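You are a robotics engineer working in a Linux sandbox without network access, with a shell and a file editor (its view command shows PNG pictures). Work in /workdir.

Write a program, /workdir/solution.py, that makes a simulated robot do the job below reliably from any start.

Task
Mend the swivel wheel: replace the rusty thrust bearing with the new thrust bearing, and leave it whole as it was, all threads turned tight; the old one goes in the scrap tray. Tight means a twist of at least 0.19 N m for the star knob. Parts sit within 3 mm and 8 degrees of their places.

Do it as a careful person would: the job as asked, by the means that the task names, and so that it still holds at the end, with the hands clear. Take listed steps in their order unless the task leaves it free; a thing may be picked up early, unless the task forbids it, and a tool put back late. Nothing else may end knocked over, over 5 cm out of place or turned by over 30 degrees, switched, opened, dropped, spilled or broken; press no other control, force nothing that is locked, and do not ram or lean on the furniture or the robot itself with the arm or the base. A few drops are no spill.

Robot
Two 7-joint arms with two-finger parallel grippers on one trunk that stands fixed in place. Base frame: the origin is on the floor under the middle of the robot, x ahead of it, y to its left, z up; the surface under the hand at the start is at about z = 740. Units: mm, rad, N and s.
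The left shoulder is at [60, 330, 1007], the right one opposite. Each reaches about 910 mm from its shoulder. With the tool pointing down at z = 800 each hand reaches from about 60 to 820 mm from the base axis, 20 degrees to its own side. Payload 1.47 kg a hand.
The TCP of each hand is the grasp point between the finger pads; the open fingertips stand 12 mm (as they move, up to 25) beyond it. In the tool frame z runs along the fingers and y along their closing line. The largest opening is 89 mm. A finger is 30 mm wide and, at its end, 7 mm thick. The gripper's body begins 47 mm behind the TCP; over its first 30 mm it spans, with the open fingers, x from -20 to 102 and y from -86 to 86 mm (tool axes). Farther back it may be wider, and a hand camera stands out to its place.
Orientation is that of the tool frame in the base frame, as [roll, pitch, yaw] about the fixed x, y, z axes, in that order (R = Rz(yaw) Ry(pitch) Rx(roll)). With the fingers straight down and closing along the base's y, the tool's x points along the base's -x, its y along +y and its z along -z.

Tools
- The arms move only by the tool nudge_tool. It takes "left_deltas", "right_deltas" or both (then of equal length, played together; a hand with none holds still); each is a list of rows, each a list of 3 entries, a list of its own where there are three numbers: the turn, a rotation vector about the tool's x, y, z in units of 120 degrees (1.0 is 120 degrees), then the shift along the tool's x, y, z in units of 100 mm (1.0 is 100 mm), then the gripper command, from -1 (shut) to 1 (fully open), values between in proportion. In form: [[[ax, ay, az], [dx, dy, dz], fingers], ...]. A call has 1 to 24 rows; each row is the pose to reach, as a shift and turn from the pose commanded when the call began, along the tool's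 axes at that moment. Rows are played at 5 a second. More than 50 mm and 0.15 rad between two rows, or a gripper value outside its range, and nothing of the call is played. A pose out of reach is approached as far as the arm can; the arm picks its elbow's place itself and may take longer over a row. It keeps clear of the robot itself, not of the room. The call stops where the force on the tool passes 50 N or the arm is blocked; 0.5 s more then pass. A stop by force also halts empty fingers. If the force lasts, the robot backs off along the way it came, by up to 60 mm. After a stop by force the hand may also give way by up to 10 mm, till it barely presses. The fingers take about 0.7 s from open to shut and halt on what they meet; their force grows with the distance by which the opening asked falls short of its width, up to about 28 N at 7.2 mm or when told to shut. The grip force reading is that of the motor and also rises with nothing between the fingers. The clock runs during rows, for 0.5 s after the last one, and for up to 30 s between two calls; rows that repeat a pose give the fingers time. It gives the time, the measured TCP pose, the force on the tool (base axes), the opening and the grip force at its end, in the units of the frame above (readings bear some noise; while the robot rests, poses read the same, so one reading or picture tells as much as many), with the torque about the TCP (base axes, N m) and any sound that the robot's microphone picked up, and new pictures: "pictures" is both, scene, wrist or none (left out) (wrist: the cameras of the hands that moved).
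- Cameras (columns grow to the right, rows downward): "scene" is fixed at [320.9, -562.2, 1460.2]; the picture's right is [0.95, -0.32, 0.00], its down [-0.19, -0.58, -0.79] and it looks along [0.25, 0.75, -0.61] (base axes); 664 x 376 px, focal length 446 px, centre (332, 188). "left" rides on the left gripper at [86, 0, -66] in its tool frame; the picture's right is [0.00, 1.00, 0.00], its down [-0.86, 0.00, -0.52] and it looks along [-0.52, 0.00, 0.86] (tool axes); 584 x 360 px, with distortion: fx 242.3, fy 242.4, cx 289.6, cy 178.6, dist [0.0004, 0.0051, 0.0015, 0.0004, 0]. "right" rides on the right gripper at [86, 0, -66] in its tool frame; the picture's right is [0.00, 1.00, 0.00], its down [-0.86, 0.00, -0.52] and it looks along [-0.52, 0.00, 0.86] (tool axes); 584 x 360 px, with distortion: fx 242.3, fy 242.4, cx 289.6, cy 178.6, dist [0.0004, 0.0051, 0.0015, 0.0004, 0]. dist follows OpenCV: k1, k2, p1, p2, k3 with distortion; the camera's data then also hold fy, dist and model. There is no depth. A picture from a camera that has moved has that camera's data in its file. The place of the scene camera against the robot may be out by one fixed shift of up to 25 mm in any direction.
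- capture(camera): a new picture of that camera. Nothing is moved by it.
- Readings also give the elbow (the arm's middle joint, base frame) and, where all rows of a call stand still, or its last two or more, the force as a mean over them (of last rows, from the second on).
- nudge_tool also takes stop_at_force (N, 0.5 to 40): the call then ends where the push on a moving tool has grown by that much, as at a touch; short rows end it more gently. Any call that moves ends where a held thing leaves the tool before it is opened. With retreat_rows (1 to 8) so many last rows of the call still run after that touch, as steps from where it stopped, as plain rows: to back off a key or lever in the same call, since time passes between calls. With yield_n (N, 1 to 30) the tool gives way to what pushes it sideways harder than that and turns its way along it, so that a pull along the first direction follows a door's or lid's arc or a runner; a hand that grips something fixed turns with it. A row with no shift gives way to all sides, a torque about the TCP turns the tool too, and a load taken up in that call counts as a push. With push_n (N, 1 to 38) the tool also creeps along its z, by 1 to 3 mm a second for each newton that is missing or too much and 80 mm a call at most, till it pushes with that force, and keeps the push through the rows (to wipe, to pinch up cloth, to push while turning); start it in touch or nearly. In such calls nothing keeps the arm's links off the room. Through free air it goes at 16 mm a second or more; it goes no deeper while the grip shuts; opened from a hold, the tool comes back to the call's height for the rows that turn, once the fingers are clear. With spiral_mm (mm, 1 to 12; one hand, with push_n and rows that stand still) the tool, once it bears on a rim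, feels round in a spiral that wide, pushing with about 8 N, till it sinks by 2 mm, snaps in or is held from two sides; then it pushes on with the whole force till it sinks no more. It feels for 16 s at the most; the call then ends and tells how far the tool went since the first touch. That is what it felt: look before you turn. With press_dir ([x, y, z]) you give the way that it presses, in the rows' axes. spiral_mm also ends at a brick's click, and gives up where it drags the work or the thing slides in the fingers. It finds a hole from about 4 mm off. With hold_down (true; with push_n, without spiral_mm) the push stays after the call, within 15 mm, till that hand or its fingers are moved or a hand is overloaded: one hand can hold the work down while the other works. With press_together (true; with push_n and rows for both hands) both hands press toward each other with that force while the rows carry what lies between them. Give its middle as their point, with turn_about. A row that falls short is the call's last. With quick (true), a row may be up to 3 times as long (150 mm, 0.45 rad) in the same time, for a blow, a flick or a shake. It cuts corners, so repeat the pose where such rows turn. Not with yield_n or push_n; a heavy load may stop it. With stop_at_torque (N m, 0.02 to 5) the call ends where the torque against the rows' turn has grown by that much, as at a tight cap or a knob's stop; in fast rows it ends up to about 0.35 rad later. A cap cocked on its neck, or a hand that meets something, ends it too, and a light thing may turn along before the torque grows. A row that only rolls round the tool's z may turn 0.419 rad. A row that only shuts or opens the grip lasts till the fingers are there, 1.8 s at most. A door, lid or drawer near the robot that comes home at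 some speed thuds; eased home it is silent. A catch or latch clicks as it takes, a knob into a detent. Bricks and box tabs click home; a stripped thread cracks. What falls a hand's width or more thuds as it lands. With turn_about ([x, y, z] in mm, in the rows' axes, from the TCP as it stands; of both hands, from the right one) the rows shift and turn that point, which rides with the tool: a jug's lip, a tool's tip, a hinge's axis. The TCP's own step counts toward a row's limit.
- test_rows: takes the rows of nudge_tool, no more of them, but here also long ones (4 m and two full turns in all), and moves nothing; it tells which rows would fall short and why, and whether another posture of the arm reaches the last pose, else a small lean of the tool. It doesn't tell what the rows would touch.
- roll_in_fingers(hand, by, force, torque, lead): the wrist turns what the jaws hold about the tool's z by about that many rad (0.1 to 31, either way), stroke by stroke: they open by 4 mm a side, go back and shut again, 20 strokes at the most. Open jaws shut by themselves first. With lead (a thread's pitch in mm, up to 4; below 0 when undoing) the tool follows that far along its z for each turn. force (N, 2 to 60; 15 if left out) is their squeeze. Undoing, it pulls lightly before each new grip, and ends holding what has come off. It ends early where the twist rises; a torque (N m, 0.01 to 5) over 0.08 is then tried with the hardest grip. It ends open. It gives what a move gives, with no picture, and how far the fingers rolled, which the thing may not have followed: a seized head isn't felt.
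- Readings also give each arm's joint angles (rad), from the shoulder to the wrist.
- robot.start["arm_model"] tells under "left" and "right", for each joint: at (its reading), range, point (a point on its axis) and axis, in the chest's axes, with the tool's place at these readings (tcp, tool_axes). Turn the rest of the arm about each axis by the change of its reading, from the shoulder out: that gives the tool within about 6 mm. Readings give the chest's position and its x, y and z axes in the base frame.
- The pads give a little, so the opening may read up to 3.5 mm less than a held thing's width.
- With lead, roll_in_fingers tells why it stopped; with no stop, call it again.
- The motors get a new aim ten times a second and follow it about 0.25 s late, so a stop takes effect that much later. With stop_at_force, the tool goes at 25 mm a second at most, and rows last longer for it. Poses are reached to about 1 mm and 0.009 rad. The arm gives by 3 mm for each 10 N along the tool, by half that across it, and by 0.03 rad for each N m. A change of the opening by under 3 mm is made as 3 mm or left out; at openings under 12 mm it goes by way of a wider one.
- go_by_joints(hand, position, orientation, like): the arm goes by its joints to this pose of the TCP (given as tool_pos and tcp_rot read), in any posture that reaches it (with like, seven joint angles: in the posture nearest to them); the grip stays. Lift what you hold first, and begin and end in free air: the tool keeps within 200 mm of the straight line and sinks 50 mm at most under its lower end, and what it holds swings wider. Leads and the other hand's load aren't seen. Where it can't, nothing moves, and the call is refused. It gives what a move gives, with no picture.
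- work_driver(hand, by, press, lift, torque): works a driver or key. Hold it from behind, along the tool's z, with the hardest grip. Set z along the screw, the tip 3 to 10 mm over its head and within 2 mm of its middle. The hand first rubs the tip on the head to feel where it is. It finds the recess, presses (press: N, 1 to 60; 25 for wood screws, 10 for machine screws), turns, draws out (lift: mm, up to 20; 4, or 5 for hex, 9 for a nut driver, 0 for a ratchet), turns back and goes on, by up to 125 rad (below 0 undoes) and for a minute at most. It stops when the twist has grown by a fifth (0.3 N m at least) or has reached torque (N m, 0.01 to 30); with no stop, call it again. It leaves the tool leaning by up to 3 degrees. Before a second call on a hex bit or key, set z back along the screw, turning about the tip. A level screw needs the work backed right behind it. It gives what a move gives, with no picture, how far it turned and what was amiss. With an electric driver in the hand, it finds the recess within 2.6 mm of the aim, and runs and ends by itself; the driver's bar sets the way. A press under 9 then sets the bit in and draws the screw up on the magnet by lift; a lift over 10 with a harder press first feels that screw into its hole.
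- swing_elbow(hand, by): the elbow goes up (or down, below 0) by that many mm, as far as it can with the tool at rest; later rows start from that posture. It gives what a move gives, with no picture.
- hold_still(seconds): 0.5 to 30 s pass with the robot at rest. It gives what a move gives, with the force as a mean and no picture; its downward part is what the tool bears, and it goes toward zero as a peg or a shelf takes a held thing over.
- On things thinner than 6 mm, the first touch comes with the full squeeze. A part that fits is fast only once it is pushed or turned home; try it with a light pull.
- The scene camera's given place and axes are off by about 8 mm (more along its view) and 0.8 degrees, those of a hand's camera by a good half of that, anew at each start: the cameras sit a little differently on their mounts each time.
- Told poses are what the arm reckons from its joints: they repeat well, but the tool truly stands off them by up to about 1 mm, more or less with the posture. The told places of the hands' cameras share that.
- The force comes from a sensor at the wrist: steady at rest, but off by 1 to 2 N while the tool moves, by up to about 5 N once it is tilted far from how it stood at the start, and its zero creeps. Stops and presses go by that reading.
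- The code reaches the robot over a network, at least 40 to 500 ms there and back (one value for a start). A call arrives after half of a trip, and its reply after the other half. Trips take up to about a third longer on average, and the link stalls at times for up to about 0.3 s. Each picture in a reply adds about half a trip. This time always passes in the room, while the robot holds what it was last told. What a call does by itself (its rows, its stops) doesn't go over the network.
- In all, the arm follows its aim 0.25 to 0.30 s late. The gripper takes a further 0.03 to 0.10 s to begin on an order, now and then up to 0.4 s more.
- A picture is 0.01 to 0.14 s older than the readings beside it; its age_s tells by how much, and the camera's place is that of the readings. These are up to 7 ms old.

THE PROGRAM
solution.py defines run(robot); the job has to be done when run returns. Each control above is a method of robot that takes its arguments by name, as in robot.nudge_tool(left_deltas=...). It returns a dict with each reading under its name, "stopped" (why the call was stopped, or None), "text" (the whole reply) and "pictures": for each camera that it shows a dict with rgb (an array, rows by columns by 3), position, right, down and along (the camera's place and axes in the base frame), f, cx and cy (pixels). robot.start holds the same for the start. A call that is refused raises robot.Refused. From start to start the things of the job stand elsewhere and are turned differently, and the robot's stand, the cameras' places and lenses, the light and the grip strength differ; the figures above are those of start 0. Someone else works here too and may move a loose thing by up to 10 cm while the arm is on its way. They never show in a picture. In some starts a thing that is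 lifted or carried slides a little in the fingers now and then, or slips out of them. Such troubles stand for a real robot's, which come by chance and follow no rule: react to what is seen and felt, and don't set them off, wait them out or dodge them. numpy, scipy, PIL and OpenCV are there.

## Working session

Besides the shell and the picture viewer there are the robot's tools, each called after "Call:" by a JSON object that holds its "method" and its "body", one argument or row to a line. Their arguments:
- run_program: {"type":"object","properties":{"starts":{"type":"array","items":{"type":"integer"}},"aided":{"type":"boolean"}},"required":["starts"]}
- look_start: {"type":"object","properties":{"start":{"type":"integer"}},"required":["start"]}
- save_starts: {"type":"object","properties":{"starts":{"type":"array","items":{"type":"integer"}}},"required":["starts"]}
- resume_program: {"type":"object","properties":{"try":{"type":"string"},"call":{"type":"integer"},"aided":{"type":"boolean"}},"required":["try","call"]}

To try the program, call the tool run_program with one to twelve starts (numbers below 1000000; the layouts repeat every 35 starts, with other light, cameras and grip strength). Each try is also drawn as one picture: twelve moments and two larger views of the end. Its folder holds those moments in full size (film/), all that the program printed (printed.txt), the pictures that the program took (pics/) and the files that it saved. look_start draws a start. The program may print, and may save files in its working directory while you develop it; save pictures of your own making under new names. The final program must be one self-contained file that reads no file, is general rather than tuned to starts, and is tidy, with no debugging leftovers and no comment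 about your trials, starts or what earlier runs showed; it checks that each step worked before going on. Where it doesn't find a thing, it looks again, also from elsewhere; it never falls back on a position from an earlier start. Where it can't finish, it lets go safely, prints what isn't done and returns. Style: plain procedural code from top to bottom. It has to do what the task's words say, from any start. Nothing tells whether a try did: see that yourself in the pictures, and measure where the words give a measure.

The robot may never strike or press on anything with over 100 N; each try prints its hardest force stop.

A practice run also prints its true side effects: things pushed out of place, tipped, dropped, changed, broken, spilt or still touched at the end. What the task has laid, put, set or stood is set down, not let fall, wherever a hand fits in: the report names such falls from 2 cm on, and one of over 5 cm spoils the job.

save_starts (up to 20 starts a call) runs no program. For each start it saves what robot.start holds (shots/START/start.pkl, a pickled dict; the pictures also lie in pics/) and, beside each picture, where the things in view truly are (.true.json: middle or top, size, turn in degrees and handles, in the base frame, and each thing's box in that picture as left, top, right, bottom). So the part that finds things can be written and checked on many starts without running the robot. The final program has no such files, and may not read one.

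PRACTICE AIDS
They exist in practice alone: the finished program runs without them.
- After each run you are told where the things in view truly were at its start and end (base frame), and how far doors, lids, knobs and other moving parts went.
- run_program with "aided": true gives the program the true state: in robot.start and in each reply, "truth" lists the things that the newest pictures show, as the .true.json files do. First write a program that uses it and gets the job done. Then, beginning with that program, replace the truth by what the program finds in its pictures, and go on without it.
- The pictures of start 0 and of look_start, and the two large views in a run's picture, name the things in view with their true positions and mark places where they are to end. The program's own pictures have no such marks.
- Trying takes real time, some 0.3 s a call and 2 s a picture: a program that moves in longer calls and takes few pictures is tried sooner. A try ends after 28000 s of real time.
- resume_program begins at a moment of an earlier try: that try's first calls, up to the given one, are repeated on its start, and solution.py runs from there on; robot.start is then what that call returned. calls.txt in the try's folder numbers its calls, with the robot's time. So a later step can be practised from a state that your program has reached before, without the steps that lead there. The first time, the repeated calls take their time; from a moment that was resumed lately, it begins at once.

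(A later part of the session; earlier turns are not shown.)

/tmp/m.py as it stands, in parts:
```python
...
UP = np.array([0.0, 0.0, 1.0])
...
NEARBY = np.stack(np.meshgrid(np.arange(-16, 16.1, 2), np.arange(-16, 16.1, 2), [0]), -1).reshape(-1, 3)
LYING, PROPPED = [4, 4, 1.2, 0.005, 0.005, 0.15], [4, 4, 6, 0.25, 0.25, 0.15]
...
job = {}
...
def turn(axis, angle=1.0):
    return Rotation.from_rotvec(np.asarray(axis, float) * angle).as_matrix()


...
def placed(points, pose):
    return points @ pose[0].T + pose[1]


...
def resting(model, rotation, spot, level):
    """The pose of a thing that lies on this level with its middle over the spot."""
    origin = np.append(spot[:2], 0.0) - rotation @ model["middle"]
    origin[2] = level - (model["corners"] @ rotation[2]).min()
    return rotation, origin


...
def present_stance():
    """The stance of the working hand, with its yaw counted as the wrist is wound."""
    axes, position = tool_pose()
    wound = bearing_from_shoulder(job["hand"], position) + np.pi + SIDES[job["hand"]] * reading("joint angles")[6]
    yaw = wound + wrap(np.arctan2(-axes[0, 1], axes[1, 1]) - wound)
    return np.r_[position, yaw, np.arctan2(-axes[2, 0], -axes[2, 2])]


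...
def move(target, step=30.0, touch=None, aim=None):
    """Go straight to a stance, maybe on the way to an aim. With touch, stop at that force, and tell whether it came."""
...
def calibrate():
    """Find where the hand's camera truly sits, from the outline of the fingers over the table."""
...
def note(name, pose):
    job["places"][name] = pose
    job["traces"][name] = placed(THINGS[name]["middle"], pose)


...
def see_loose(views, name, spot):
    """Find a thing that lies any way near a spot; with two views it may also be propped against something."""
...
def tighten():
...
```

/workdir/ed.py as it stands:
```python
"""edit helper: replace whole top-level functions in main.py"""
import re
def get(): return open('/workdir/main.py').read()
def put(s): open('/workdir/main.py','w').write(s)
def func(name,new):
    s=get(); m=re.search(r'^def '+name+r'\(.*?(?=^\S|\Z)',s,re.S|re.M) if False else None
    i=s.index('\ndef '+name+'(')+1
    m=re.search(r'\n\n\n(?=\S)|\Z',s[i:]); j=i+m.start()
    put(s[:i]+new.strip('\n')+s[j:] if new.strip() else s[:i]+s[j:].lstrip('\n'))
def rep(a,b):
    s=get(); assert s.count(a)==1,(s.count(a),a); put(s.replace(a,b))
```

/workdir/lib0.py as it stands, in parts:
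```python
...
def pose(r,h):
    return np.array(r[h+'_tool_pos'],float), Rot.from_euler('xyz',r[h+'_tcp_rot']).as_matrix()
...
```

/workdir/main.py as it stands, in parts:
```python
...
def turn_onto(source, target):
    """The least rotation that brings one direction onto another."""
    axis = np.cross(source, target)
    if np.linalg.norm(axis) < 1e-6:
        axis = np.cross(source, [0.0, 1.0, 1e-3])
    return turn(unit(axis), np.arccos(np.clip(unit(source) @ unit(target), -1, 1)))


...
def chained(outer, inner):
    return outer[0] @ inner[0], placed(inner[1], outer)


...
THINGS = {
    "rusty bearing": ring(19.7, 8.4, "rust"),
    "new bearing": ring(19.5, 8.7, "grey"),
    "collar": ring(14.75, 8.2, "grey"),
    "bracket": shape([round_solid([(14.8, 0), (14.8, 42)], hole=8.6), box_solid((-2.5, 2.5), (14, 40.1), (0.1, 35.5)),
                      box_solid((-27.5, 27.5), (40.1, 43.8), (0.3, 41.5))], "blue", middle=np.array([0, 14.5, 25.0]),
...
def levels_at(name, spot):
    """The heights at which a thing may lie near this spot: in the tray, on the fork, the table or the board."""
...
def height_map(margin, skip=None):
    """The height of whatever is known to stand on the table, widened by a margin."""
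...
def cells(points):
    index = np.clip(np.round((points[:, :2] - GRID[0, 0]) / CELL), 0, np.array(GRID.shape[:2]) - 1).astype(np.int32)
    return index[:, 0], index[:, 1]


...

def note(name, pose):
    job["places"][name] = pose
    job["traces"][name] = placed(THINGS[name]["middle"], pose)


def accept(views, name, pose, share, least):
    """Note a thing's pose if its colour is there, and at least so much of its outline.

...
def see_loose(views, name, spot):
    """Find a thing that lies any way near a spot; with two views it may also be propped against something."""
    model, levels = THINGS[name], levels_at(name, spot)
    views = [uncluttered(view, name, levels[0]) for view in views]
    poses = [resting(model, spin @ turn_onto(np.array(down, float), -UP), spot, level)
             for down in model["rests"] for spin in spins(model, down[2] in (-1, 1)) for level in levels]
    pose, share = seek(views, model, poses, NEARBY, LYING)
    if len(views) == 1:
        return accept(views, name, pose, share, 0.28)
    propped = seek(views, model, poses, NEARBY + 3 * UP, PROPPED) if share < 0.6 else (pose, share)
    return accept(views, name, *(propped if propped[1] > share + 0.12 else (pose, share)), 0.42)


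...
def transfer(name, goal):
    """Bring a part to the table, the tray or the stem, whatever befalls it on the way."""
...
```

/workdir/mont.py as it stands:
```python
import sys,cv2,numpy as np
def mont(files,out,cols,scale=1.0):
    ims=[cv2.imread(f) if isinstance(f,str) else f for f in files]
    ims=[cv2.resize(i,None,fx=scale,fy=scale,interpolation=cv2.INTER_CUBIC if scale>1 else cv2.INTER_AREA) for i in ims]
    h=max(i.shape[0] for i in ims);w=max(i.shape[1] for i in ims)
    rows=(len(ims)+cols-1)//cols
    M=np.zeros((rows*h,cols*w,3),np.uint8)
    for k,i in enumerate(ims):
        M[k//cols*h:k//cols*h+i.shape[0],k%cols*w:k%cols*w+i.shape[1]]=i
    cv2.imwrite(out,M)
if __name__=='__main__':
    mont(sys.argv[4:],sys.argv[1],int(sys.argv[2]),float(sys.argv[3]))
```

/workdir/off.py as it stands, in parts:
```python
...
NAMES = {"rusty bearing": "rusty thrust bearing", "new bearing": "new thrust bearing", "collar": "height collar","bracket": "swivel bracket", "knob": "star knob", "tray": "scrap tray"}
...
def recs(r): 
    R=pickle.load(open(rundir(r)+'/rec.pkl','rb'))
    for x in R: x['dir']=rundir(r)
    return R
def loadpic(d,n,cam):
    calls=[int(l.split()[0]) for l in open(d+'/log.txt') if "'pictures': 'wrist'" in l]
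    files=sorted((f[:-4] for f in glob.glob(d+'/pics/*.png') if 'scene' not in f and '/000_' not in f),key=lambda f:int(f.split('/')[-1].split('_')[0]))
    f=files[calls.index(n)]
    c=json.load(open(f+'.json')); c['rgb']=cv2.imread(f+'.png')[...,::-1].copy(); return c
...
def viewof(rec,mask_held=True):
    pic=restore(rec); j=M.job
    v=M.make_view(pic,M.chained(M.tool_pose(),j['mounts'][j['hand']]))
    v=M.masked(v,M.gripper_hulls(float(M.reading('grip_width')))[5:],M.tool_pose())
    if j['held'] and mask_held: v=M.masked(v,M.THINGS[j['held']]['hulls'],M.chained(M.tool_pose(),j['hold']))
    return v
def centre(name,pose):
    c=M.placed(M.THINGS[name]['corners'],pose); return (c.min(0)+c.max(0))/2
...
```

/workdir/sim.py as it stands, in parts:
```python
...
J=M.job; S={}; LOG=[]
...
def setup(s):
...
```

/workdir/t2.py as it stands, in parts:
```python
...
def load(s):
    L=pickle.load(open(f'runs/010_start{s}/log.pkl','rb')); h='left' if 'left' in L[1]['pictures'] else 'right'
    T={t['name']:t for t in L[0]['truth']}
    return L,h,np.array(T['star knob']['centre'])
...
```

View /tmp/m545.png

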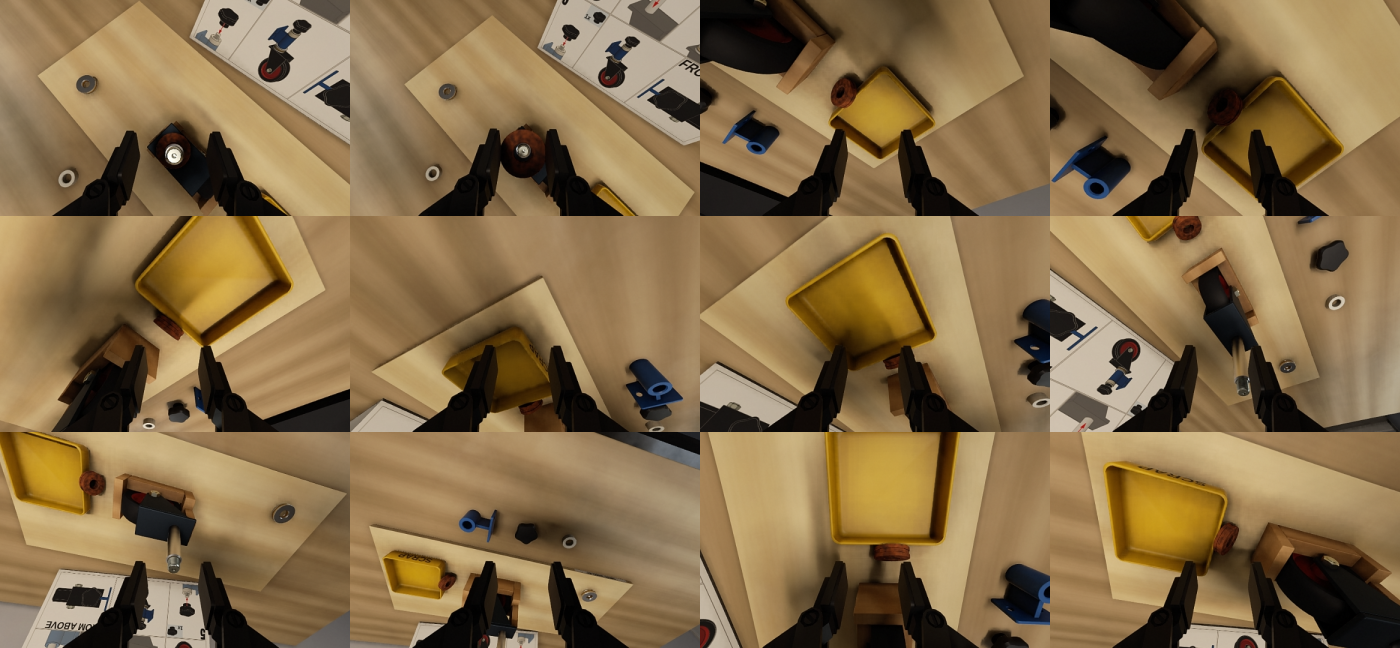

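```bash
cd /workdir && cat > res545.py <<'EOF'


def find_stack():
    job["main"] = job["hand"] = "left"
    job["first views"] = []
    move(np.r_[present_stance()[:2], 1080, present_stance()[3:]])
    calibrate()
    job["stack"] = np.eye(3), np.array([575.0, 100.0, 865.0])
    for name, p in {"bracket": (390, -14.5, 740), "collar": (390, 199, 740), "knob": (390, 99, 740), "tray": (575, -125, 752), "new bearing": (532, 321, 752)}.items():
        note(name, (np.eye(3), np.array(p, float)))
    job["traces"]["rusty bearing"] = np.array([575.0, -60.0, 860.0])
EOF
cat > mkres.sh <<'EOF'
# usage: mkres.sh harness.py firststep
cd /workdir
sed 's/    chest = np.array(start\["chest axes"\]).*/    chest = (np.eye(3), np.zeros(3))/; s/    shoulders = {hand: placed.*/    shoulders = {"left": np.array([60., 330, 1007]), "right": np.array([60., -330, 1007])}/; s/^        find_stack()$/        find_stack(); steps = steps['$2']/; s/^        tighten()$/        pass/' main.py > /tmp/m.py
cat /tmp/m.py $1 dbg.py > solution.py; python3 -c "import solution" && echo built
EOF
python3 - <<'EOF'
import pickle
r=pickle.load(open('/workdir/runs/030_start374/rec.pkl','rb'))[0]['job']; print(r['shoulders'], r['stack'])
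EOF
bash mkres.sh res545.py 3:4; sed -n '88,104p' runs/033_start545/calls.txt | tr '\n' ';'; cat sim.py
```

```text
{'left': array([  59.9,  329.9, 1007.1]), 'right': array([  59.9, -330.1, 1007.1])} (array([[ 9.99999955e-01,  3.00227667e-04,  0.00000000e+00],
       [-3.00227667e-04,  9.99999955e-01,  0.00000000e+00],
       [ 0.00000000e+00,  0.00000000e+00,  1.00000000e+00]]), array([625.05274271,  49.82103889, 866.75894136]))
built
88 360.8 s nudge_tool;89 365.2 s nudge_tool;90 366.3 s nudge_tool;91 368.1 s nudge_tool;92 371.2 s nudge_tool;93 372.5 s nudge_tool;94 377.0 s nudge_tool;95 378.1 s nudge_tool;96 379.9 s nudge_tool;97 382.5 s nudge_tool;98 384.0 s nudge_tool;99 385.9 s nudge_tool;100 388.6 s nudge_tool;101 389.7 s nudge_tool;102 391.8 s nudge_tool;103 392.9 s nudge_tool;104 397.5 s nudge_tool;"""kinematic stub: planning over all layouts / random drops, no vision"""
import main as M, numpy as np, json, glob, sys
from scipy.spatial.transform import Rotation
np.set_printoptions(precision=1,suppress=True,linewidth=200)
J=M.job; S={}; LOG=[]
def st(s): return f"[{s[0]:.0f} {s[1]:.0f} {s[2]:.0f} y{np.degrees(s[3])%360:.0f} l{s[4]:.2f}]"
M.present_stance=lambda: S[J['hand']].copy()
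M.tool_pose=lambda: M.pose_of(S[J['hand']])
def reading(n):
    if n=='joint angles': return np.array([0,0,0,1,0,1,0.])
    if n=='grip_width': return np.array(S['w'] if J['openings'][J['hand']]==0 else J['openings'][J['hand']])
    return np.zeros(3)
M.reading=reading
def move(target,step=30,touch=None,aim=None):
    target=M.unwound(target); h=J['hand']
    for s in np.linspace(S[h],target,12):
        sp,b=M.arm_posture(h,s); S['minb']=min(S['minb'],b); S['minsp']=min(S['minsp'],sp)
        if sp>652:
            J['missed stances'].append((h,target if aim is None else aim)); LOG.append('OOR'+st(s)); raise M.OutOfReach('far')
        S[h]=s
    S['n']+=1
    return False
M.move=move
M.play=lambda *a,**k:''
M.look=lambda **k:None
M.confirm=lambda n:None
M.see_unmoved=lambda v,n:True
M.find=lambda n:None
M.raise_elbow=lambda s:S.__setitem__(J['hand'],s)
M.print=lambda *a:LOG.append('!'+str(a[0])[14:40])
pp=M.plan_pick
def plan_pick(n,g,*m):
    r=pp(n,g,*m); S['w']=r[3]; return r
M.plan_pick=plan_pick
th=M.take_hold
def take_hold(n,h): LOG.append(f"{n[:3]}:{J['hand'][0]}{st(S[J['hand']])}"); th(n,h)
M.take_hold=take_hold
def lower(name,goal,landing,lowest,hover):
    move(landing); LOG.append(f">{goal[:2]}{st(landing)}"); return True
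M.lower=lower
lg=M.let_go
def let_go():
    n=J['held']; lg()
    if n and not M.on_stem(n):
        R,o=J['places'][n]; m=M.THINGS[n]
        down=max((M.unit(np.array(d,float)) for d in m['rests']),key=lambda d:-(R@d)[2])
        if m['symmetry']==0: down=-M.UP*np.sign(R[2,2]) if abs(R[2,2])>0.33 else M.unit(-R[2]*[1,1,0])
        if m['symmetry']==5 and abs(down[2])<0.9: down=M.unit(M.unit(-R[2]*[1,1,0])+M.UP*(-0.84 if down[2]<-0.1 else 0))
        R=M.turn_onto(R@down,-M.UP)@R
        if m['symmetry']==0 and R[2,2]<-0.9: R=np.eye(3)
        mid=J['traces'][n]; M.note(n,M.resting(m,R,mid,M.levels_at(n,mid)[-1]))
M.let_go=let_go
def unscrew():
    M.reach_for_knob(); S['w']=44; M.take_hold('knob',M.chained(M.inverse(M.tool_pose()),J['places']['knob'])); move(M.present_stance()+M.RAISE*30)
M.unscrew=unscrew
def setup(s):
    T={t['name']:t for f in glob.glob(f'shots/{s}/pics/*.true.json') for t in (lambda j: j if isinstance(j,list) else j.get('things',j))(json.load(open(f)))}
    X,Y=T['star knob']['centre'][:2]; o=np.array([X,Y,865.]); I=np.eye(3)
    J.clear(); J.update({'held':None,'fallen':False,'stack':(I,o),'places':{},'traces':{},'mounts':{'left':1,'right':1},'taken spots':[],'missed stances':[],'openings':{'left':89,'right':89},
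        'shoulders':{'left':np.array([60,330,1007.]),'right':np.array([60,-330,1007.])}})
    J['hand']=J['main']=min(M.SIDES,key=lambda h:np.linalg.norm(o-J['shoulders'][h])+10*M.SIDES[h])
    for n in ('rusty bearing','bracket','collar','knob'): M.note(n,(I,o+M.SEATS[n]*M.UP))
    M.note('tray',(I,np.array([X,Y-225,752.]))); M.note('new bearing',(I,np.array(T['new thrust bearing']['centre'])-[0,0,6]))
    for h in M.SIDES: S[h]=M.rest_stance(h)
    S.update(minb=9,minsp=999,n=0); LOG.clear()
    return X,Y
STEPS=[("knob", "table"), ("collar", "table"), ("bracket", "table"), ("rusty bearing", "tray"),("new bearing", "stem"), ("bracket", "stem"), ("collar", "stem"), ("knob", "stem")]
if __name__=='__main__':
    for s in map(int,sys.argv[1:]) if len(sys.argv)>1 else range(35):
        X,Y=setup(s); out=[]
        try:
            for step in STEPS:
                LOG.clear(); M.transfer(*step)
                if 'bearing' in step[0] or len(LOG)>2: out.append(' '.join(LOG))
        except (M.Mishap,M.Stuck) as e: out.append(f'FAIL {e} {LOG[:6]}')
        print(s,X,Y,f"b{S['minb']:.2f} s{S['minsp']:.0f}",' | '.join(out),flush=True)
```

```bash
cd /workdir && sed -i 's/865.0\])/866.3])/' res545.py && bash mkres.sh res545.py 3:4
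```

```text
built
```

Call:
{"method": "resume_program", "body": {
  "try": "033_start545",
  "call": 105,
  "aided": true
}}

```text
start 545: the program ran to its end; ended at 403 s after 2 calls; force stops 0; side effects: ca worn was dropped, not set down; picture: runs/034_start545/film.png
truly, at the start (base frame, mm): new thrust bearing middle [532.0, 321.0, 758.0], turned -149.0 degrees; swivel bracket middle [575.0, 115.0, 898.0], turned -90.0 degrees; height collar middle [575.0, 100.0, 925.0], turned -90.0 degrees; star knob middle [575.0, 100.0, 945.0], turned -90.0 degrees; rusty thrust bearing middle [575.0, 100.0, 871.0], turned -90.0 degrees; scrap top [575.0, -125.0, 756.0], turned -90.0 degrees; swivel wheel fork middle [575.0, 68.0, 848.0], turned -90.0 degrees; scrap tray middle [575.0, -125.0, 766.0], turned -90.0 degrees
truly, at the end (base frame, mm): new thrust bearing middle [532.0, 321.0, 758.0], turned -149.0 degrees; swivel bracket middle [390.0, 0.0, 761.0], turned -90.0 degrees; height collar middle [390.0, 199.0, 746.0], turned -90.0 degrees; star knob middle [390.0, 99.0, 753.0], turned 33.0 degrees; rusty thrust bearing middle [570.0, -53.0, 772.0], turned -98.0 degrees; scrap top [575.0, -125.0, 756.0], turned -90.0 degrees; swivel wheel fork middle [575.0, 68.0, 848.0], turned -90.0 degrees; scrap tray middle [575.0, -125.0, 766.0], turned -90.0 degrees; swivel wheel kit board middle [615.0, 100.0, 800.0], turned -90.0 degrees; swivel wheel leaflet middle [906.0, 62.0, 873.0], turned -83.0 degrees
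Stopped: the arm doesn't reach that far. Not done: knob to the table, collar to the table, bracket to the table, rusty bearing to the tray, new bearing to the stem, bracket to the stem, collar to the stem, knob to the stem, tightening the knob.
```

```bash
cd /workdir && cat runs/034_start545/log.txt | head -4 | cut -c1-200; sed -i 's/    move(np.r_\[present_stance()\[:2\], 1080, present_stance()\[3:\]\])/    move(np.r_[430, 100, 1050, present_stance()[3:]])/' res545.py && bash mkres.sh res545.py 3:4
```

```text
  1  401.5 . l  8  [571.7 -64.6 1069.6 y135 l-0.00] w 88.9 F [-0.2 -0.4  0. ] q [ 0.6  0.9  0.5  0.4 -0.4  1.9] Tz 0.00  
  1  401.5   TEXT left hand out of reach, approached as far as the arm can: row 8 (row 8: the arm is stretched; short by 10.0 mm and 0.0 rad) | left joints allow a turn about the tool's z of: [2.967, 
  2  402.6 . l  1  [570.7 -64.4 1071.1 y135 l-0.00] w 88.9 F [ 0.2 -0.3  0.2] q [ 0.6  0.9  0.5  0.4 -0.4  1.9] Tz 0.01  
  2  402.6   TEXT left hand out of reach, approached as far as the arm can: row 1 (row 1: the arm is stretched; short by 9.0 mm and 0.0 rad) | left joints allow a turn about the tool's z of: [2.967, -
built
```

Call:
{"method": "resume_program", "body": {
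  "try": "033_start545",
  "call": 105,
  "aided": true
}}

```text
start 545: the program ran to its end; ended at 1803 s after 689 calls; force stops 0; side effects: ca worn was dropped, not set down; picture: runs/035_start545/film.png
truly, at the start (base frame, mm): new thrust bearing middle [532.0, 321.0, 758.0], turned -149.0 degrees; swivel bracket middle [575.0, 115.0, 898.0], turned -90.0 degrees; height collar middle [575.0, 100.0, 925.0], turned -90.0 degrees; star knob middle [575.0, 100.0, 945.0], turned -90.0 degrees; rusty thrust bearing middle [575.0, 100.0, 871.0], turned -90.0 degrees; scrap top [575.0, -125.0, 756.0], turned -90.0 degrees; swivel wheel fork middle [575.0, 68.0, 848.0], turned -90.0 degrees; scrap tray middle [575.0, -125.0, 766.0], turned -90.0 degrees
truly, at the end (base frame, mm): new thrust bearing middle [532.0, 321.0, 758.0], turned -149.0 degrees; swivel bracket middle [390.0, 0.0, 761.0], turned -90.0 degrees; height collar middle [390.0, 199.0, 746.0], turned -90.0 degrees; star knob middle [390.0, 99.0, 753.0], turned 33.0 degrees; rusty thrust bearing middle [570.0, -53.0, 772.0], turned -98.0 degrees; scrap top [575.0, -125.0, 756.0], turned -90.0 degrees
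Trying again: there is no room to take the rusty bearing.
Trying again: there is no room to take the rusty bearing.
Trying again: there is no room to take the rusty bearing.
Trying again: there is no room to take the rusty bearing.
Trying again: there is no room to take the rusty bearing.
Trying again: there is no room to take the rusty bearing.
Trying again: there is no room to take the rusty bearing.
Trying again: there is no room to take the rusty bearing.
Trying again: there is no room to take the rusty bearing.
Trying again: there is no room to take the rusty bearing.
Trying again: there is no room to take the rusty bearing.
Trying again: there is no room to take the rusty bearing.
Trying again: there is no room to take the rusty bearing.
Trying again: there is no room to take the rusty bearing.
Stopped: the rusty bearing couldn't be brought to the tray. Not done: rusty bearing to the tray, tightening the knob.
```

```bash
cd /workdir; grep -E "accept|note" runs/035_start545/log.txt | cut -c1-190 | head -50; cat t22.py
```

```text
  7  411.8 = note bracket at [390.  -0. 761.] tilt 0 ERR [ 0. -0.  0.] ttilt 0 [] (0.0s)
  7  411.8 = note collar at [390. 199. 746.] tilt 0 ERR [0. 0. 0.] ttilt 0 [] (0.0s)
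  7  411.8 = note knob at [391.5  99.  752.9] tilt 0 ERR [ 1.5  0.  -0.1] ttilt 0 [] (0.0s)
  7  411.8 = note tray at [ 575. -125.  766.] tilt 0 [] (0.0s)
  7  411.8 = note new bearing at [532. 321. 758.] tilt 0 ERR [0. 0. 0.] ttilt 0 [] (0.0s)
 11  422.5     = note rusty bearing at [570.5 -54.7 773.2] tilt 90 ERR [ 0.5 -1.7  1.2] ttilt 58 [0.51] (0.0s)
 11  422.5     = accept rusty bearing True x1 share 0.51 col 0.78  (0.0s)
 16  433.7     = note rusty bearing at [568.  -57.3 773. ] tilt 90 ERR [-2.  -4.3  1. ] ttilt 58 [0.45, 0.49] (0.0s)
 16  433.7     = accept rusty bearing True x2 share 0.45 col 0.72  (0.0s)
 22  445.0     = note rusty bearing at [569.2 -43.1 773. ] tilt 90 ERR [-0.8  9.9  1. ] ttilt 58 [0.38] (0.0s)
 22  445.0     = accept rusty bearing True x1 share 0.38 col 0.61  (0.0s)
 27  455.9     = accept rusty bearing False x2 share 0.38 col 0.64 at [569.4 -48.8 773. ] tilt 90 ERR [-0.6  4.2  1. ] ttilt 58 (0.0s)
 29  460.2     = accept rusty bearing False x1 share 0.36 col 0.06 at [ 521.5 -176.8  773.1] tilt 90 ERR [ -48.5 -123.8    1.1] ttilt 58 (0.0s)
 31  463.9     = note rusty bearing at [569.1 -44.6 773.2] tilt 90 ERR [-0.9  8.4  1.2] ttilt 58 [0.38, 0.42, 0.36, 0.41] (0.0s)
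 31  463.9     = accept rusty bearing True x1 share 0.41 col 0.42  (0.0s)
 36  473.2     = accept rusty bearing False x2 share 0.35 col 0.46 at [568.5 -43.6 772.4] tilt 90 ERR [-1.5  9.4  0.4] ttilt 58 (0.0s)
 39  478.5     = accept rusty bearing False x1 share 0.31 col 0.11 at [591.2  49.2 886. ] tilt 90 ERR [ 21.2 102.2 114. ] ttilt 58 (0.0s)
 42  483.3     = accept rusty bearing False x1 share 0.05 col 0.00 at [575.  100.  872.3] tilt 0 ERR [  5.  153.  100.3] ttilt 58 (0.0s)
 46  491.4     = accept rusty bearing False x1 share 0.52 col 0.15 at [ 533.9 -176.8  773. ] tilt 90 ERR [ -36.1 -123.8    1. ] ttilt 58 (0.0s)
 48  496.7     = note rusty bearing at [571.3 -56.3 773.1] tilt 90 ERR [ 1.3 -3.3  1.1] ttilt 58 [0.16, 0.15, 0.52, 0.46] (0.0s)
 48  496.7     = accept rusty bearing True x1 share 0.46 col 0.73  (0.0s)
 50  501.1     = note rusty bearing at [569.6 -58.5 773. ] tilt 90 ERR [-0.4 -5.5  1. ] ttilt 58 [0.42, 0.46] (0.0s)
 50  501.1     = accept rusty bearing True x2 share 0.42 col 0.72  (0.0s)
 56  511.0     = note rusty bearing at [567.8 -42.9 773. ] tilt 90 ERR [-2.2 10.1  1. ] ttilt 58 [0.44] (0.0s)
 56  511.0     = accept rusty bearing True x1 share 0.44 col 0.52  (0.0s)
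 60  520.1     = accept rusty bearing False x2 share 0.38 col 0.61 at [569.4 -48.8 773.1] tilt 90 ERR [-0.6  4.2  1.1] ttilt 58 (0.0s)
 62  524.5     = accept rusty bearing False x1 share 0.36 col 0.00 at [ 516.6 -170.1  772.9] tilt 90 ERR [ -53.4 -117.1    0.9] ttilt 58 (0.0s)
 64  528.3     = accept rusty bearing False x1 share 0.36 col 0.41 at [570.2 -50.8 773.1] tilt 90 ERR [0.2 2.2 1.1] ttilt 58 (0.0s)
 66  532.2     = accept rusty bearing False x1 share 0.70 col 0.00 at [557.8  78.2 886.1] tilt 90 ERR [-12.2 131.2 114.1] ttilt 58 (0.0s)
 68  537.7     = accept rusty bearing False x1 share 0.02 col 0.00 at [575.  100.  872.3] tilt 0 ERR [  5.  153.  100.3] ttilt 58 (0.0s)
 72  545.8     = note rusty bearing at [569.5 -54.9 775.8] tilt 90 ERR [-0.5 -1.9  3.8] ttilt 58 [0.02, 0.12, 0.13, 0.47] (0.0s)
 72  545.8     = accept rusty bearing True x1 share 0.47 col 0.74  (0.0s)
 76  553.6     = accept rusty bearing False x2 share 0.40 col 0.65 at [568.8 -56.4 773. ] tilt 90 ERR [-1.2 -3.4  1. ] ttilt 58 (0.0s)
 78  557.8     = accept rusty bearing False x1 share 0.39 col 0.08 at [ 521.5 -175.5  773. ] tilt 90 ERR [ -48.5 -122.5    1. ] ttilt 58 (0.0s)
 84  571.9     = note rusty bearing at [569.9 -59.1 772.9] tilt 90 ERR [-0.1 -6.1  0.9] ttilt 58 [0.4, 0.46, 0.39, 0.57] (0.0s)
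 84  571.9     = accept rusty bearing True x1 share 0.57 col 0.72  (0.0s)
 86  576.3     = note rusty bearing at [569.9 -57.2 773. ] tilt 90 ERR [-0.1 -4.2  1. ] ttilt 58 [0.42, 0.43] (0.0s)
 86  576.3     = accept rusty bearing True x2 share 0.42 col 0.63  (0.0s)
 88  580.4     = accept rusty bearing False x1 share 0.32 col 0.43 at [569.9 -47.8 773.1] tilt 90 ERR [-0.1  5.2  1.1] ttilt 58 (0.0s)
 93  591.9       = note rusty bearing at [569.5 -53.5 758.8] tilt 0 ERR [ -0.5  -0.5 -13.2] ttilt 58 [0.32, 0.45] (0.0s)
 93  591.9       = accept rusty bearing True x1 share 0.45 col 0.69  (0.0s)
 97  600.5       = accept rusty bearing False x2 share 0.35 col 0.52 at [569.4 -53.8 758.4] tilt 0 ERR [ -0.6  -0.8 -13.6] ttilt 58 (0.0s)
101  606.4       = accept rusty bearing False x1 share 0.35 col 0.25 at [518.6 -89.6 773.1] tilt 90 ERR [-51.4 -36.6   1.1] ttilt 58 (0.0s)
104  610.9       = accept rusty bearing False x1 share 0.37 col 0.40 at [569.  -46.2 773.1] tilt 90 ERR [-1.   6.8  1.1] ttilt 58 (0.0s)
107  615.8       = accept rusty bearing False x1 share 0.25 col 0.00 at [583.5  48.  886. ] tilt 90 ERR [ 13.5 101.  114. ] ttilt 58 (0.0s)
110  621.0       = accept rusty bearing False x1 share 0.02 col 0.00 at [575.  100.  872.3] tilt 0 ERR [  5.  153.  100.3] ttilt 58 (0.0s)
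115  629.9       = note rusty bearing at [568.9 -54.8 773.1] tilt 90 ERR [-1.1 -1.8  1.1] ttilt 58 [0.02, 0.1, 0.1, 0.45] (0.0s)
115  629.9       = accept rusty bearing True x1 share 0.45 col 0.77  (0.0s)
118  635.8       = note rusty bearing at [571.5 -54.1 774. ] tilt 90 ERR [ 1.5 -1.1  2. ] ttilt 58 [0.43, 0.46] (0.0s)
118  635.8       = accept rusty bearing True x2 share 0.43 col 0.76  (0.0s)
"""draw what see_loose finds: t22.py run:call:name ..."""
from off import *
import sys
ims=[]
sk=M.seek; S=[]
def seek(*a): r=sk(*a); S.append(round(r[1],2)); return r
M.seek=seek
for a in sys.argv[1:]:
    run,call,n=a.split(':'); run=run.replace('/','_start')
    R=recs(run); i=[i for i,r in enumerate(R) if r['f']!='measure_hold' and r['args'][0].startswith(n) and r['pic'][0]==int(call)][0]; r=R[i]
    vs=[viewof([q for q in R[:i] if q['f']=='see_loose'][-1])] if r.get('nviews')==2 else []
    v=viewof(r); n=r['args'][0]; t=r['truth'].get(NAMES[n]); S.clear()
    ok=getattr(M,r['f'])(vs+[v] if r['f']=='see_loose' else v,*r['args'])
    p=M.job['places'].get(n) if ok else truepose(r,n)
    px=M.project(v,M.placed(M.THINGS[n]['middle'],p)); x0,y0=np.clip(px-70,0,[584-140,360-140]).astype(int)
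    im=(255*(v['rgb'][y0:y0+140,x0:x0+140,::-1]/255)**0.6).astype(np.uint8); im=cv2.resize(im,None,fx=2.2,fy=2.2,interpolation=cv2.INTER_CUBIC)
    for u,w in M.visible_edges(v,M.THINGS[n],p)[1]: cv2.circle(im,(int((u-x0+.5)*2.2),int((w-y0+.5)*2.2)),1,(0,255,0),-1)
    cv2.putText(im,f"{a} {ok}",(3,14),0,0.45,(255,255,255)); ims.append(im)
    print(a,ok,S,centre(n,p),'tilt',round(np.degrees(np.arccos(np.clip(p[0][2,2],-1,1)))),t and (t['centre'],t['tilt']),'dist',round(np.linalg.norm(v['camera'][1]-p[1])))
while len(ims)%4: ims.append(np.zeros_like(ims[0]))
cv2.imwrite('v/a.png',np.vstack([np.hstack(ims[i:i+4]) for i in range(0,len(ims),4)]))
```

```bash
cd /workdir && python3 - <<'EOF'
from ed import *
rep('''    propped = seek(views, model, poses, NEARBY + 3 * UP, PROPPED) if share < 0.6 else (pose, share)
''', '''    tipped = [resting(model, turn(turn(UP, way)[:, 0], tilt) @ pose[0], placed(model["middle"], pose), level)
              for way in YAWS for tilt in (0.3, 0.6, 0.9) for level in levels]
    propped = seek(views, model, poses + tipped, NEARBY + UP, PROPPED) if share < 0.6 else (pose, share)
''')
EOF
cat > t30.py <<'EOF'
"""replay two-view see_loose records: t30.py RUNPREFIX..."""
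from off import *
import sys, multiprocessing as mp
sk=M.seek; S=[]
def seek(*a): r=sk(*a); S.append(round(r[1],2)); return r
M.seek=seek
def one(job):
    d,i=job; R=recs(d); r=R[i]
    v0=viewof([q for q in R[:i] if q['f']=='see_loose'][-1]); v=viewof(r); n=r['args'][0]; t=r['truth'].get(NAMES[n]); S.clear()
    ok=M.see_loose([v0,v],*r['args']); p=M.job['places'].get(n) if ok else None
    tilt=round(np.degrees(np.arccos(np.clip(p[0][2,2],-1,1)))) if ok else None
    err=centre(n,p)-t['centre'] if ok and t else None
    return d,r['pic'][0],n,ok,list(S),err,tilt,t and t['tilt']
jobs=[]
for a in sys.argv[1:]:
    for d in sorted(glob.glob(f'runs/{a}*')):
        try: R=recs(d[5:])
        except Exception: continue
        jobs+=[(d[5:],i) for i,r in enumerate(R) if r['f']=='see_loose' and r.get('nviews')==2 and r['args'][0]!='tray']
def safe(j):
    try: return one(j)
    except Exception as e: return j[0],j[1],'EXC',False,[9],None,None,repr(e)[:60]
cv2.setNumThreads(1)
with mp.Pool(6) as P: out=P.map(safe,jobs)
for o in out:
    if len(o[4])>1 or not o[3]: print(*o)
print(len(out),'records')
EOF
nproc; time python3 t30.py 035 | cut -c1-150
```

```text
2
035_start545 16 rusty bearing False [0.37, 0.4] None None 58
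035_start545 27 rusty bearing False [0.35, 0.36] None None 58
035_start545 36 rusty bearing False [0.29, 0.36] None None 58
035_start545 50 rusty bearing False [0.17, 0.21] None None 58
035_start545 60 rusty bearing False [0.39, 0.38] None None 58
035_start545 76 rusty bearing False [0.36, 0.32] None None 58
035_start545 86 rusty bearing False [0.36, 0.37] None None 58
035_start545 97 rusty bearing False [0.34, 0.38] None None 58
035_start545 118 rusty bearing False [0.3, 0.35] None None 58
035_start545 129 rusty bearing False [0.4, 0.4] None None 58
035_start545 135 rusty bearing False [0.25, 0.39] None None 58
035_start545 150 rusty bearing False [0.27, 0.32] None None 58
035_start545 172 rusty bearing False [0.19, 0.28] None None 58
035_start545 181 rusty bearing False [0.39, 0.41] None None 58
035_start545 188 rusty bearing False [0.23, 0.33] None None 58
035_start545 200 rusty bearing False [0.18, 0.31] None None 58
035_start545 213 rusty bearing False [0.28, 0.36] None None 58
035_start545 221 rusty bearing False [0.34, 0.39] None None 58
035_start545 227 rusty bearing False [0.29, 0.31] None None 58
035_start545 237 rusty bearing False [0.24, 0.27] None None 58
035_start545 247 rusty bearing False [0.34, 0.44] None None 58
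035_start545 258 rusty bearing False [0.32, 0.36] None None 58
035_start545 264 rusty bearing False [0.28, 0.38] None None 58
035_start545 277 rusty bearing False [0.3, 0.29] None None 58
035_start545 289 rusty bearing False [0.3, 0.4] None None 58
035_start545 300 rusty bearing False [0.35, 0.39] None None 58
035_start545 310 rusty bearing False [0.34, 0.47] None None 58
035_start545 324 rusty bearing False [0.32, 0.35] None None 58
035_start545 345 rusty bearing False [0.36, 0.4] None None 58
035_start545 362 rusty bearing False [0.31, 0.38] None None 58
035_start545 371 rusty bearing False [0.21, 0.26] None None 58
035_start545 383 rusty bearing False [0.27, 0.29] None None 58
035_start545 397 rusty bearing False [0.38, 0.37] None None 58
035_start545 414 rusty bearing False [0.3, 0.34] None None 58
035_start545 422 rusty bearing False [0.42, 0.46] None None 58
035_start545 438 rusty bearing False [0.31, 0.36] None None 58
035_start545 452 rusty bearing False [0.31, 0.36] None None 58
035_start545 461 rusty bearing False [0.33, 0.35] None None 58
035_start545 474 rusty bearing False [0.34, 0.31] None None 58
035_start545 485 rusty bearing False [0.15, 0.2] None None 58
035_start545 509 rusty bearing False [0.23, 0.31] None None 58
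035_start545 516 rusty bearing False [0.34, 0.39] None None 58
035_start545 525 rusty bearing True [0.43, 0.43] [6.5 2.3 0.9] 90 58
035_start545 531 rusty bearing False [0.37, 0.46] None None 58
035_start545 553 rusty bearing False [0.33, 0.38] None None 58
035_start545 581 rusty bearing False [0.24, 0.39] None None 58
035_start545 595 rusty bearing False [0.3, 0.34] None None 58
035_start545 601 rusty bearing False [0.32, 0.42] None None 58
035_start545 623 rusty bearing False [0.16, 0.49] None None 58
035_start545 633 rusty bearing False [0.34, 0.38] None None 58
035_start545 641 rusty bearing False [0.27, 0.31] None None 58
035_start545 654 rusty bearing False [0.19, 0.2] None None 58
035_start545 664 rusty bearing False [0.39, 0.39] None None 58
035_start545 672 rusty bearing False [0.24, 0.34] None None 58
035_start545 685 rusty bearing False [0.19, 0.22] None None 58
55 records
real	0m37.751s
user	1m12.983s
sys	0m0.711s
```

```bash
cd /workdir && ls runs/035_start545/pics/*.png | wc -l; grep -c "'pictures': 'wrist'" runs/035_start545/log.txt; ls runs/035_start545/pics/*.png | xargs -n1 basename | head -12 | tr '\n' ' '; ls runs/035_start545/pics/*scene.png | wc -l; grep "'pictures': 'wrist'" runs/035_start545/log.txt | head -5 | cut -c1-100; python3 - <<'EOF'
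import json,glob
for f in sorted(glob.glob('/workdir/runs/035_start545/pics/*left.json'))[:8]:
    print(f[-14:], json.load(open(f))['position'])
EOF
```

```text
240
237
127_left.png 132_left.png 134_left.png 136_left.png 139_left.png 144_left.png 148_left.png 150_left.png 156_left.png 158_left.png 160_left.png 166_left.png 2
  5  408.9   . l  1 {'pictures': 'wrist'} [340.4 159.9 1100.0 y11 l-0.60] w 46.5 F [-0.5  0.2 -0.1] 
  7  411.8   . l  1 {'pictures': 'wrist'} [340.4 159.9 1100.0 y11 l-0.60] w 88.9 F [-0.1  0.3 -0.1] 
  9  417.2     . l  1 {'pictures': 'wrist'} [545.9 -67.4 885.9 y15 l0.00] w 88.9 F [ 0.  -0.3  0. ] 
 11  422.5     . l  1 {'pictures': 'wrist'} [581.2 -30.6 838.6 y90 l-0.30] w 88.9 F [-0.1 -0.2  0.1]
 16  433.7     . l  1 {'pictures': 'wrist'} [572.6 -50.8 860.9 y240 l-0.01] w 88.9 F [ 0.2 -0.2  0.2
/127_left.json [636.0, -125.2, 923.4]
/132_left.json [308.6, 153.9, 1201.8]
/134_left.json [308.6, 153.9, 1201.8]
/136_left.json [463.4, -89.6, 949.7]
/139_left.json [582.5, -93.8, 925.1]
/144_left.json [616.8, 23.9, 925.4]
/148_left.json [626.7, 44.3, 948.8]
/150_left.json [593.7, -27.7, 925.5]xargs: basename: terminated by signal 13
```

```bash
cd /workdir && sed -i "s/    f=files\[calls.index(n)\]/    f=files[-len(calls):][calls.index(n)]/" off.py && python3 t30.py 035 | cut -c14-150 | sed 's/rusty bearing//' | column -c 200
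```

```text
bash: column: command not found
```

```bash
cd /workdir && python3 t30.py 035 | cut -c14-150 | sed 's/rusty bearing//; s/ 58$//' | paste - - 
```

```text
16  True [0.45, 0.72] [0.2 0.9 1.9] 59	27  True [0.38, 0.72] [0.  0.2 1.6] 122
36  True [0.35, 0.7] [-0.1  0.1  1.3] 58	50  True [0.42, 0.72] [0.1 0.4 0.9] 122
60  True [0.38, 0.72] [0.1 0.1 2.1] 58	76  True [0.4, 0.64] [0.2 0.1 1.2] 58
86  True [0.42, 0.57] [-0.3  0.8  0.5] 57	97  True [0.35, 0.75] [0.  0.4 1.5] 57
118  True [0.43, 0.65] [0.3 0.3 0.9] 122	129  True [0.33, 0.72] [-0.3  0.4  1.4] 57
135  True [0.38, 0.66] [-0.1  0.5  0.8] 121	150  True [0.41, 0.68] [-0.2  0.3  1.2] 122
172  True [0.46, 0.71] [-0.4 -0.   0.6] 57	181  True [0.37, 0.69] [0.1 0.1 1.6] 122
188  True [0.35, 0.7] [-0.4 -0.7  0.9] 61	200  True [0.4, 0.69] [0.1 0.2 0.8] 58
213  True [0.47, 0.74] [-0.1  0.2  0.7] 57	221  True [0.35, 0.62] [ 0.1 -0.   3. ] 120
227  True [0.34, 0.72] [-0.2  0.5  1.2] 59	237  True [0.43, 0.57] [-0.2  0.9  0.6] 58
247  True [0.44, 0.64] [-0.1  0.8  1.5] 122	258  True [0.37, 0.66] [-0.2  0.2  1.4] 122
264  True [0.37, 0.53] [-0.2  0.6  0.4] 129	277  True [0.4, 0.6] [0.5 0.9 3. ] 117
289  True [0.44, 0.73] [0.1 0.8 1.7] 59	300  True [0.35, 0.59] [-0.6  0.9  2.7] 117
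310  True [0.52, 0.72] [-0.   0.7  1.4] 59	324  True [0.31, 0.7] [-0.1  0.5  2.1] 123
345  True [0.37, 0.67] [-0.1  0.3  1.1] 122	362  True [0.31, 0.73] [-0.3  0.3  1.8] 57
371  True [0.34, 0.68] [-0.1  0.2  2.2] 59	383  True [0.42, 0.67] [-0.7  0.3  1.9] 122
397  True [0.34, 0.68] [0.2 0.2 1.5] 121	414  True [0.46, 0.7] [-0.1  0.4  1.1] 122
422  True [0.36, 0.66] [0.4 0.  3.6] 61	438  True [0.41, 0.66] [0.1 0.2 1.3] 58
452  True [0.37, 0.71] [-0.4  0.1  0.9] 59	461  True [0.36, 0.67] [0.  0.  1.4] 122
474  True [0.41, 0.65] [-0.2  0.6  1.9] 121	485  True [0.32, 0.61] [-0.   0.8  1.6] 120
509  True [0.34, 0.7] [-0.2  0.1  1.5] 58	516  True [0.4, 0.69] [-2.  -0.3  3.6] 121
525  True [0.41, 0.63] [-0.   0.9  1.3] 121	531  True [0.39, 0.72] [-0.2  0.2  2. ] 122
553  True [0.38, 0.65] [0.2 0.2 1.3] 122	581  True [0.34, 0.72] [-0.1  0.3  1.6] 122
595  True [0.35, 0.63] [0.9 0.3 3.9] 62	601  True [0.37, 0.78] [-0.4  0.6  0.7] 58
623  True [0.44, 0.66] [-0.3  0.5  1. ] 56	633  True [0.39, 0.69] [-0.   0.1  2.1] 122
641  True [0.36, 0.69] [-0.6 -0.6  1. ] 62	654  True [0.44, 0.74] [-0.   0.2  1. ] 122
664  True [0.37, 0.67] [-0.2  0.2  1.5] 122	672  True [0.38, 0.71] [-0.3 -0.5  1.2] 61
685  True [0.43, 0.74] [-0.1  0.2  0.6] 122	
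```

```bash
cd /workdir; python3 - <<'EOF'
from ed import *
rep('''def note(name, pose):
    job["places"][name] = pose
    job["traces"][name] = placed(THINGS[name]["middle"], pose)
''', '''def note(name, pose):
    """Remember a thing's pose; a ring is the same either way up."""
    model = THINGS[name]
    if not model["symmetry"] and pose[0][2, 2] < 0:
        pose = chained(pose, (np.diag([1.0, -1.0, -1.0]), 2 * model["middle"]))
    job["places"][name], job["traces"][name] = pose, placed(model["middle"], pose)
''')
EOF
cat > sim3.py <<'EOF'
"""drops hard by the cradle / tray (part slid till it touches): can the planner finish?"""
from sim import *
import pickle
def case(seed):
    rng=np.random.default_rng(seed)
    X,Y=setup(int(rng.integers(35))); o=J['stack'][1]
    name=str(rng.choice(['knob','collar','bracket','rusty bearing','rusty bearing','new bearing'])); m=M.THINGS[name]
    park={'knob':(-185,0),'collar':(-185,-100),'bracket':(-185,100)}
    for n,p in park.items(): M.note(n,(np.eye(3),o+[*p,M.TABLE]))
    M.note('rusty bearing',(np.eye(3),np.array([X,Y-225,756.])))
    if name!='new bearing' and name!='rusty bearing': M.note('new bearing',(np.eye(3),o.copy()))
    del J['places'][name]; H=M.height_map(0)
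    while True:
        spot=o+([rng.normal(0,35),rng.normal(-130,50),0] if name[0]=='r' else [rng.normal(-45,45),rng.normal(0,60),0])
        down=np.array(m['rests'][0 if rng.random()<.5 else rng.integers(len(m['rests']))],float)
        prop=m['symmetry']==0 and rng.random()<.25
        if prop: a=rng.uniform(.5,1.3); down=np.array([np.sin(a),0,-np.cos(a)])
        R=M.turn(M.UP,rng.random()*6.3)@M.turn_onto(down,-M.UP)
        ok=False
        for lv in M.levels_at(name,spot):
            pose=M.resting(m,R,spot,lv); P=M.placed(m['corners'],pose); gap=(H[M.cells(P)]-P[:,2])
            if gap.max()<0.5 and abs(H[M.cells(spot[None])][0]-lv)<1:
                hi=P[:,2]>P[:,2].min()+0.55*np.ptp(P[:,2])
                near=(M.height_map(4)[M.cells(P[hi])]-P[hi,2]).max()>0
                if near or not prop: ok=True; break
        if ok: break
    M.note(name,pose); goal='tray' if name[0]=='r' else 'stem'
    return X,Y,name,goal,np.round(spot-o)[:2],np.round(R[:,2],1)
def one(seed):
    X,Y,name,goal,rel,ax=case(seed)
    try: M.transfer(name,goal); r=''
    except (M.Mishap,M.Stuck) as e: r='FAIL'
    return r,seed,X,Y,name,rel,ax,len(LOG),[l[:40] for l in LOG[:2]]
if __name__=='__main__':
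    import multiprocessing as mp
    seeds=range(int(sys.argv[1]),int(sys.argv[2])) if len(sys.argv)==3 else list(map(int,sys.argv[1:]))
    with mp.Pool(2) as P: out=P.map(one,seeds,1)
    for o in out:
        if o[0] or len(sys.argv)!=3: print(*o)
    print('bad',sum(bool(o[0]) for o in out),'of',len(out),[o[1] for o in out if o[0]])
EOF
sed -i 's/for _ in range(14):\n        try/XX/' main.py; export OMP_NUM_THREADS=1; time timeout 560 python3 sim3.py 0 100 | cut -c1-170
```

```text
FAIL 5 575.0 -50.0 rusty bearing [ -46. -142.] [-0.6  0.4  0.7] 20 ['!there is no room to take t', '!there is no room to take t']
FAIL 26 575.0 100.0 bracket [-181.   69.] [-1. -0.  0.] 20 ['!there is no room to take t', '!there is no room to take t']
FAIL 59 675.0 100.0 rusty bearing [ 56. -34.] [0.6 0.  0.8] 20 ['!there is no room to take t', '!there is no room to take t']
FAIL 78 625.0 0.0 bracket [-73. -33.] [ 0.7 -0.7  0. ] 20 ['!there is no room to take t', '!there is no room to take t']
FAIL 89 575.0 100.0 rusty bearing [   6. -129.] [-0.5  0.9  0. ] 20 ['!there is no room to take t', '!there is no room to take t']
FAIL 92 575.0 50.0 rusty bearing [  -1. -143.] [-0.6  0.   0.8] 20 ['!there is no room to take t', '!there is no room to take t']
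bad 6 of 100 [5, 26, 59, 78, 89, 92]
real	1m16.784s
user	2m27.543s
sys	0m1.148s
```

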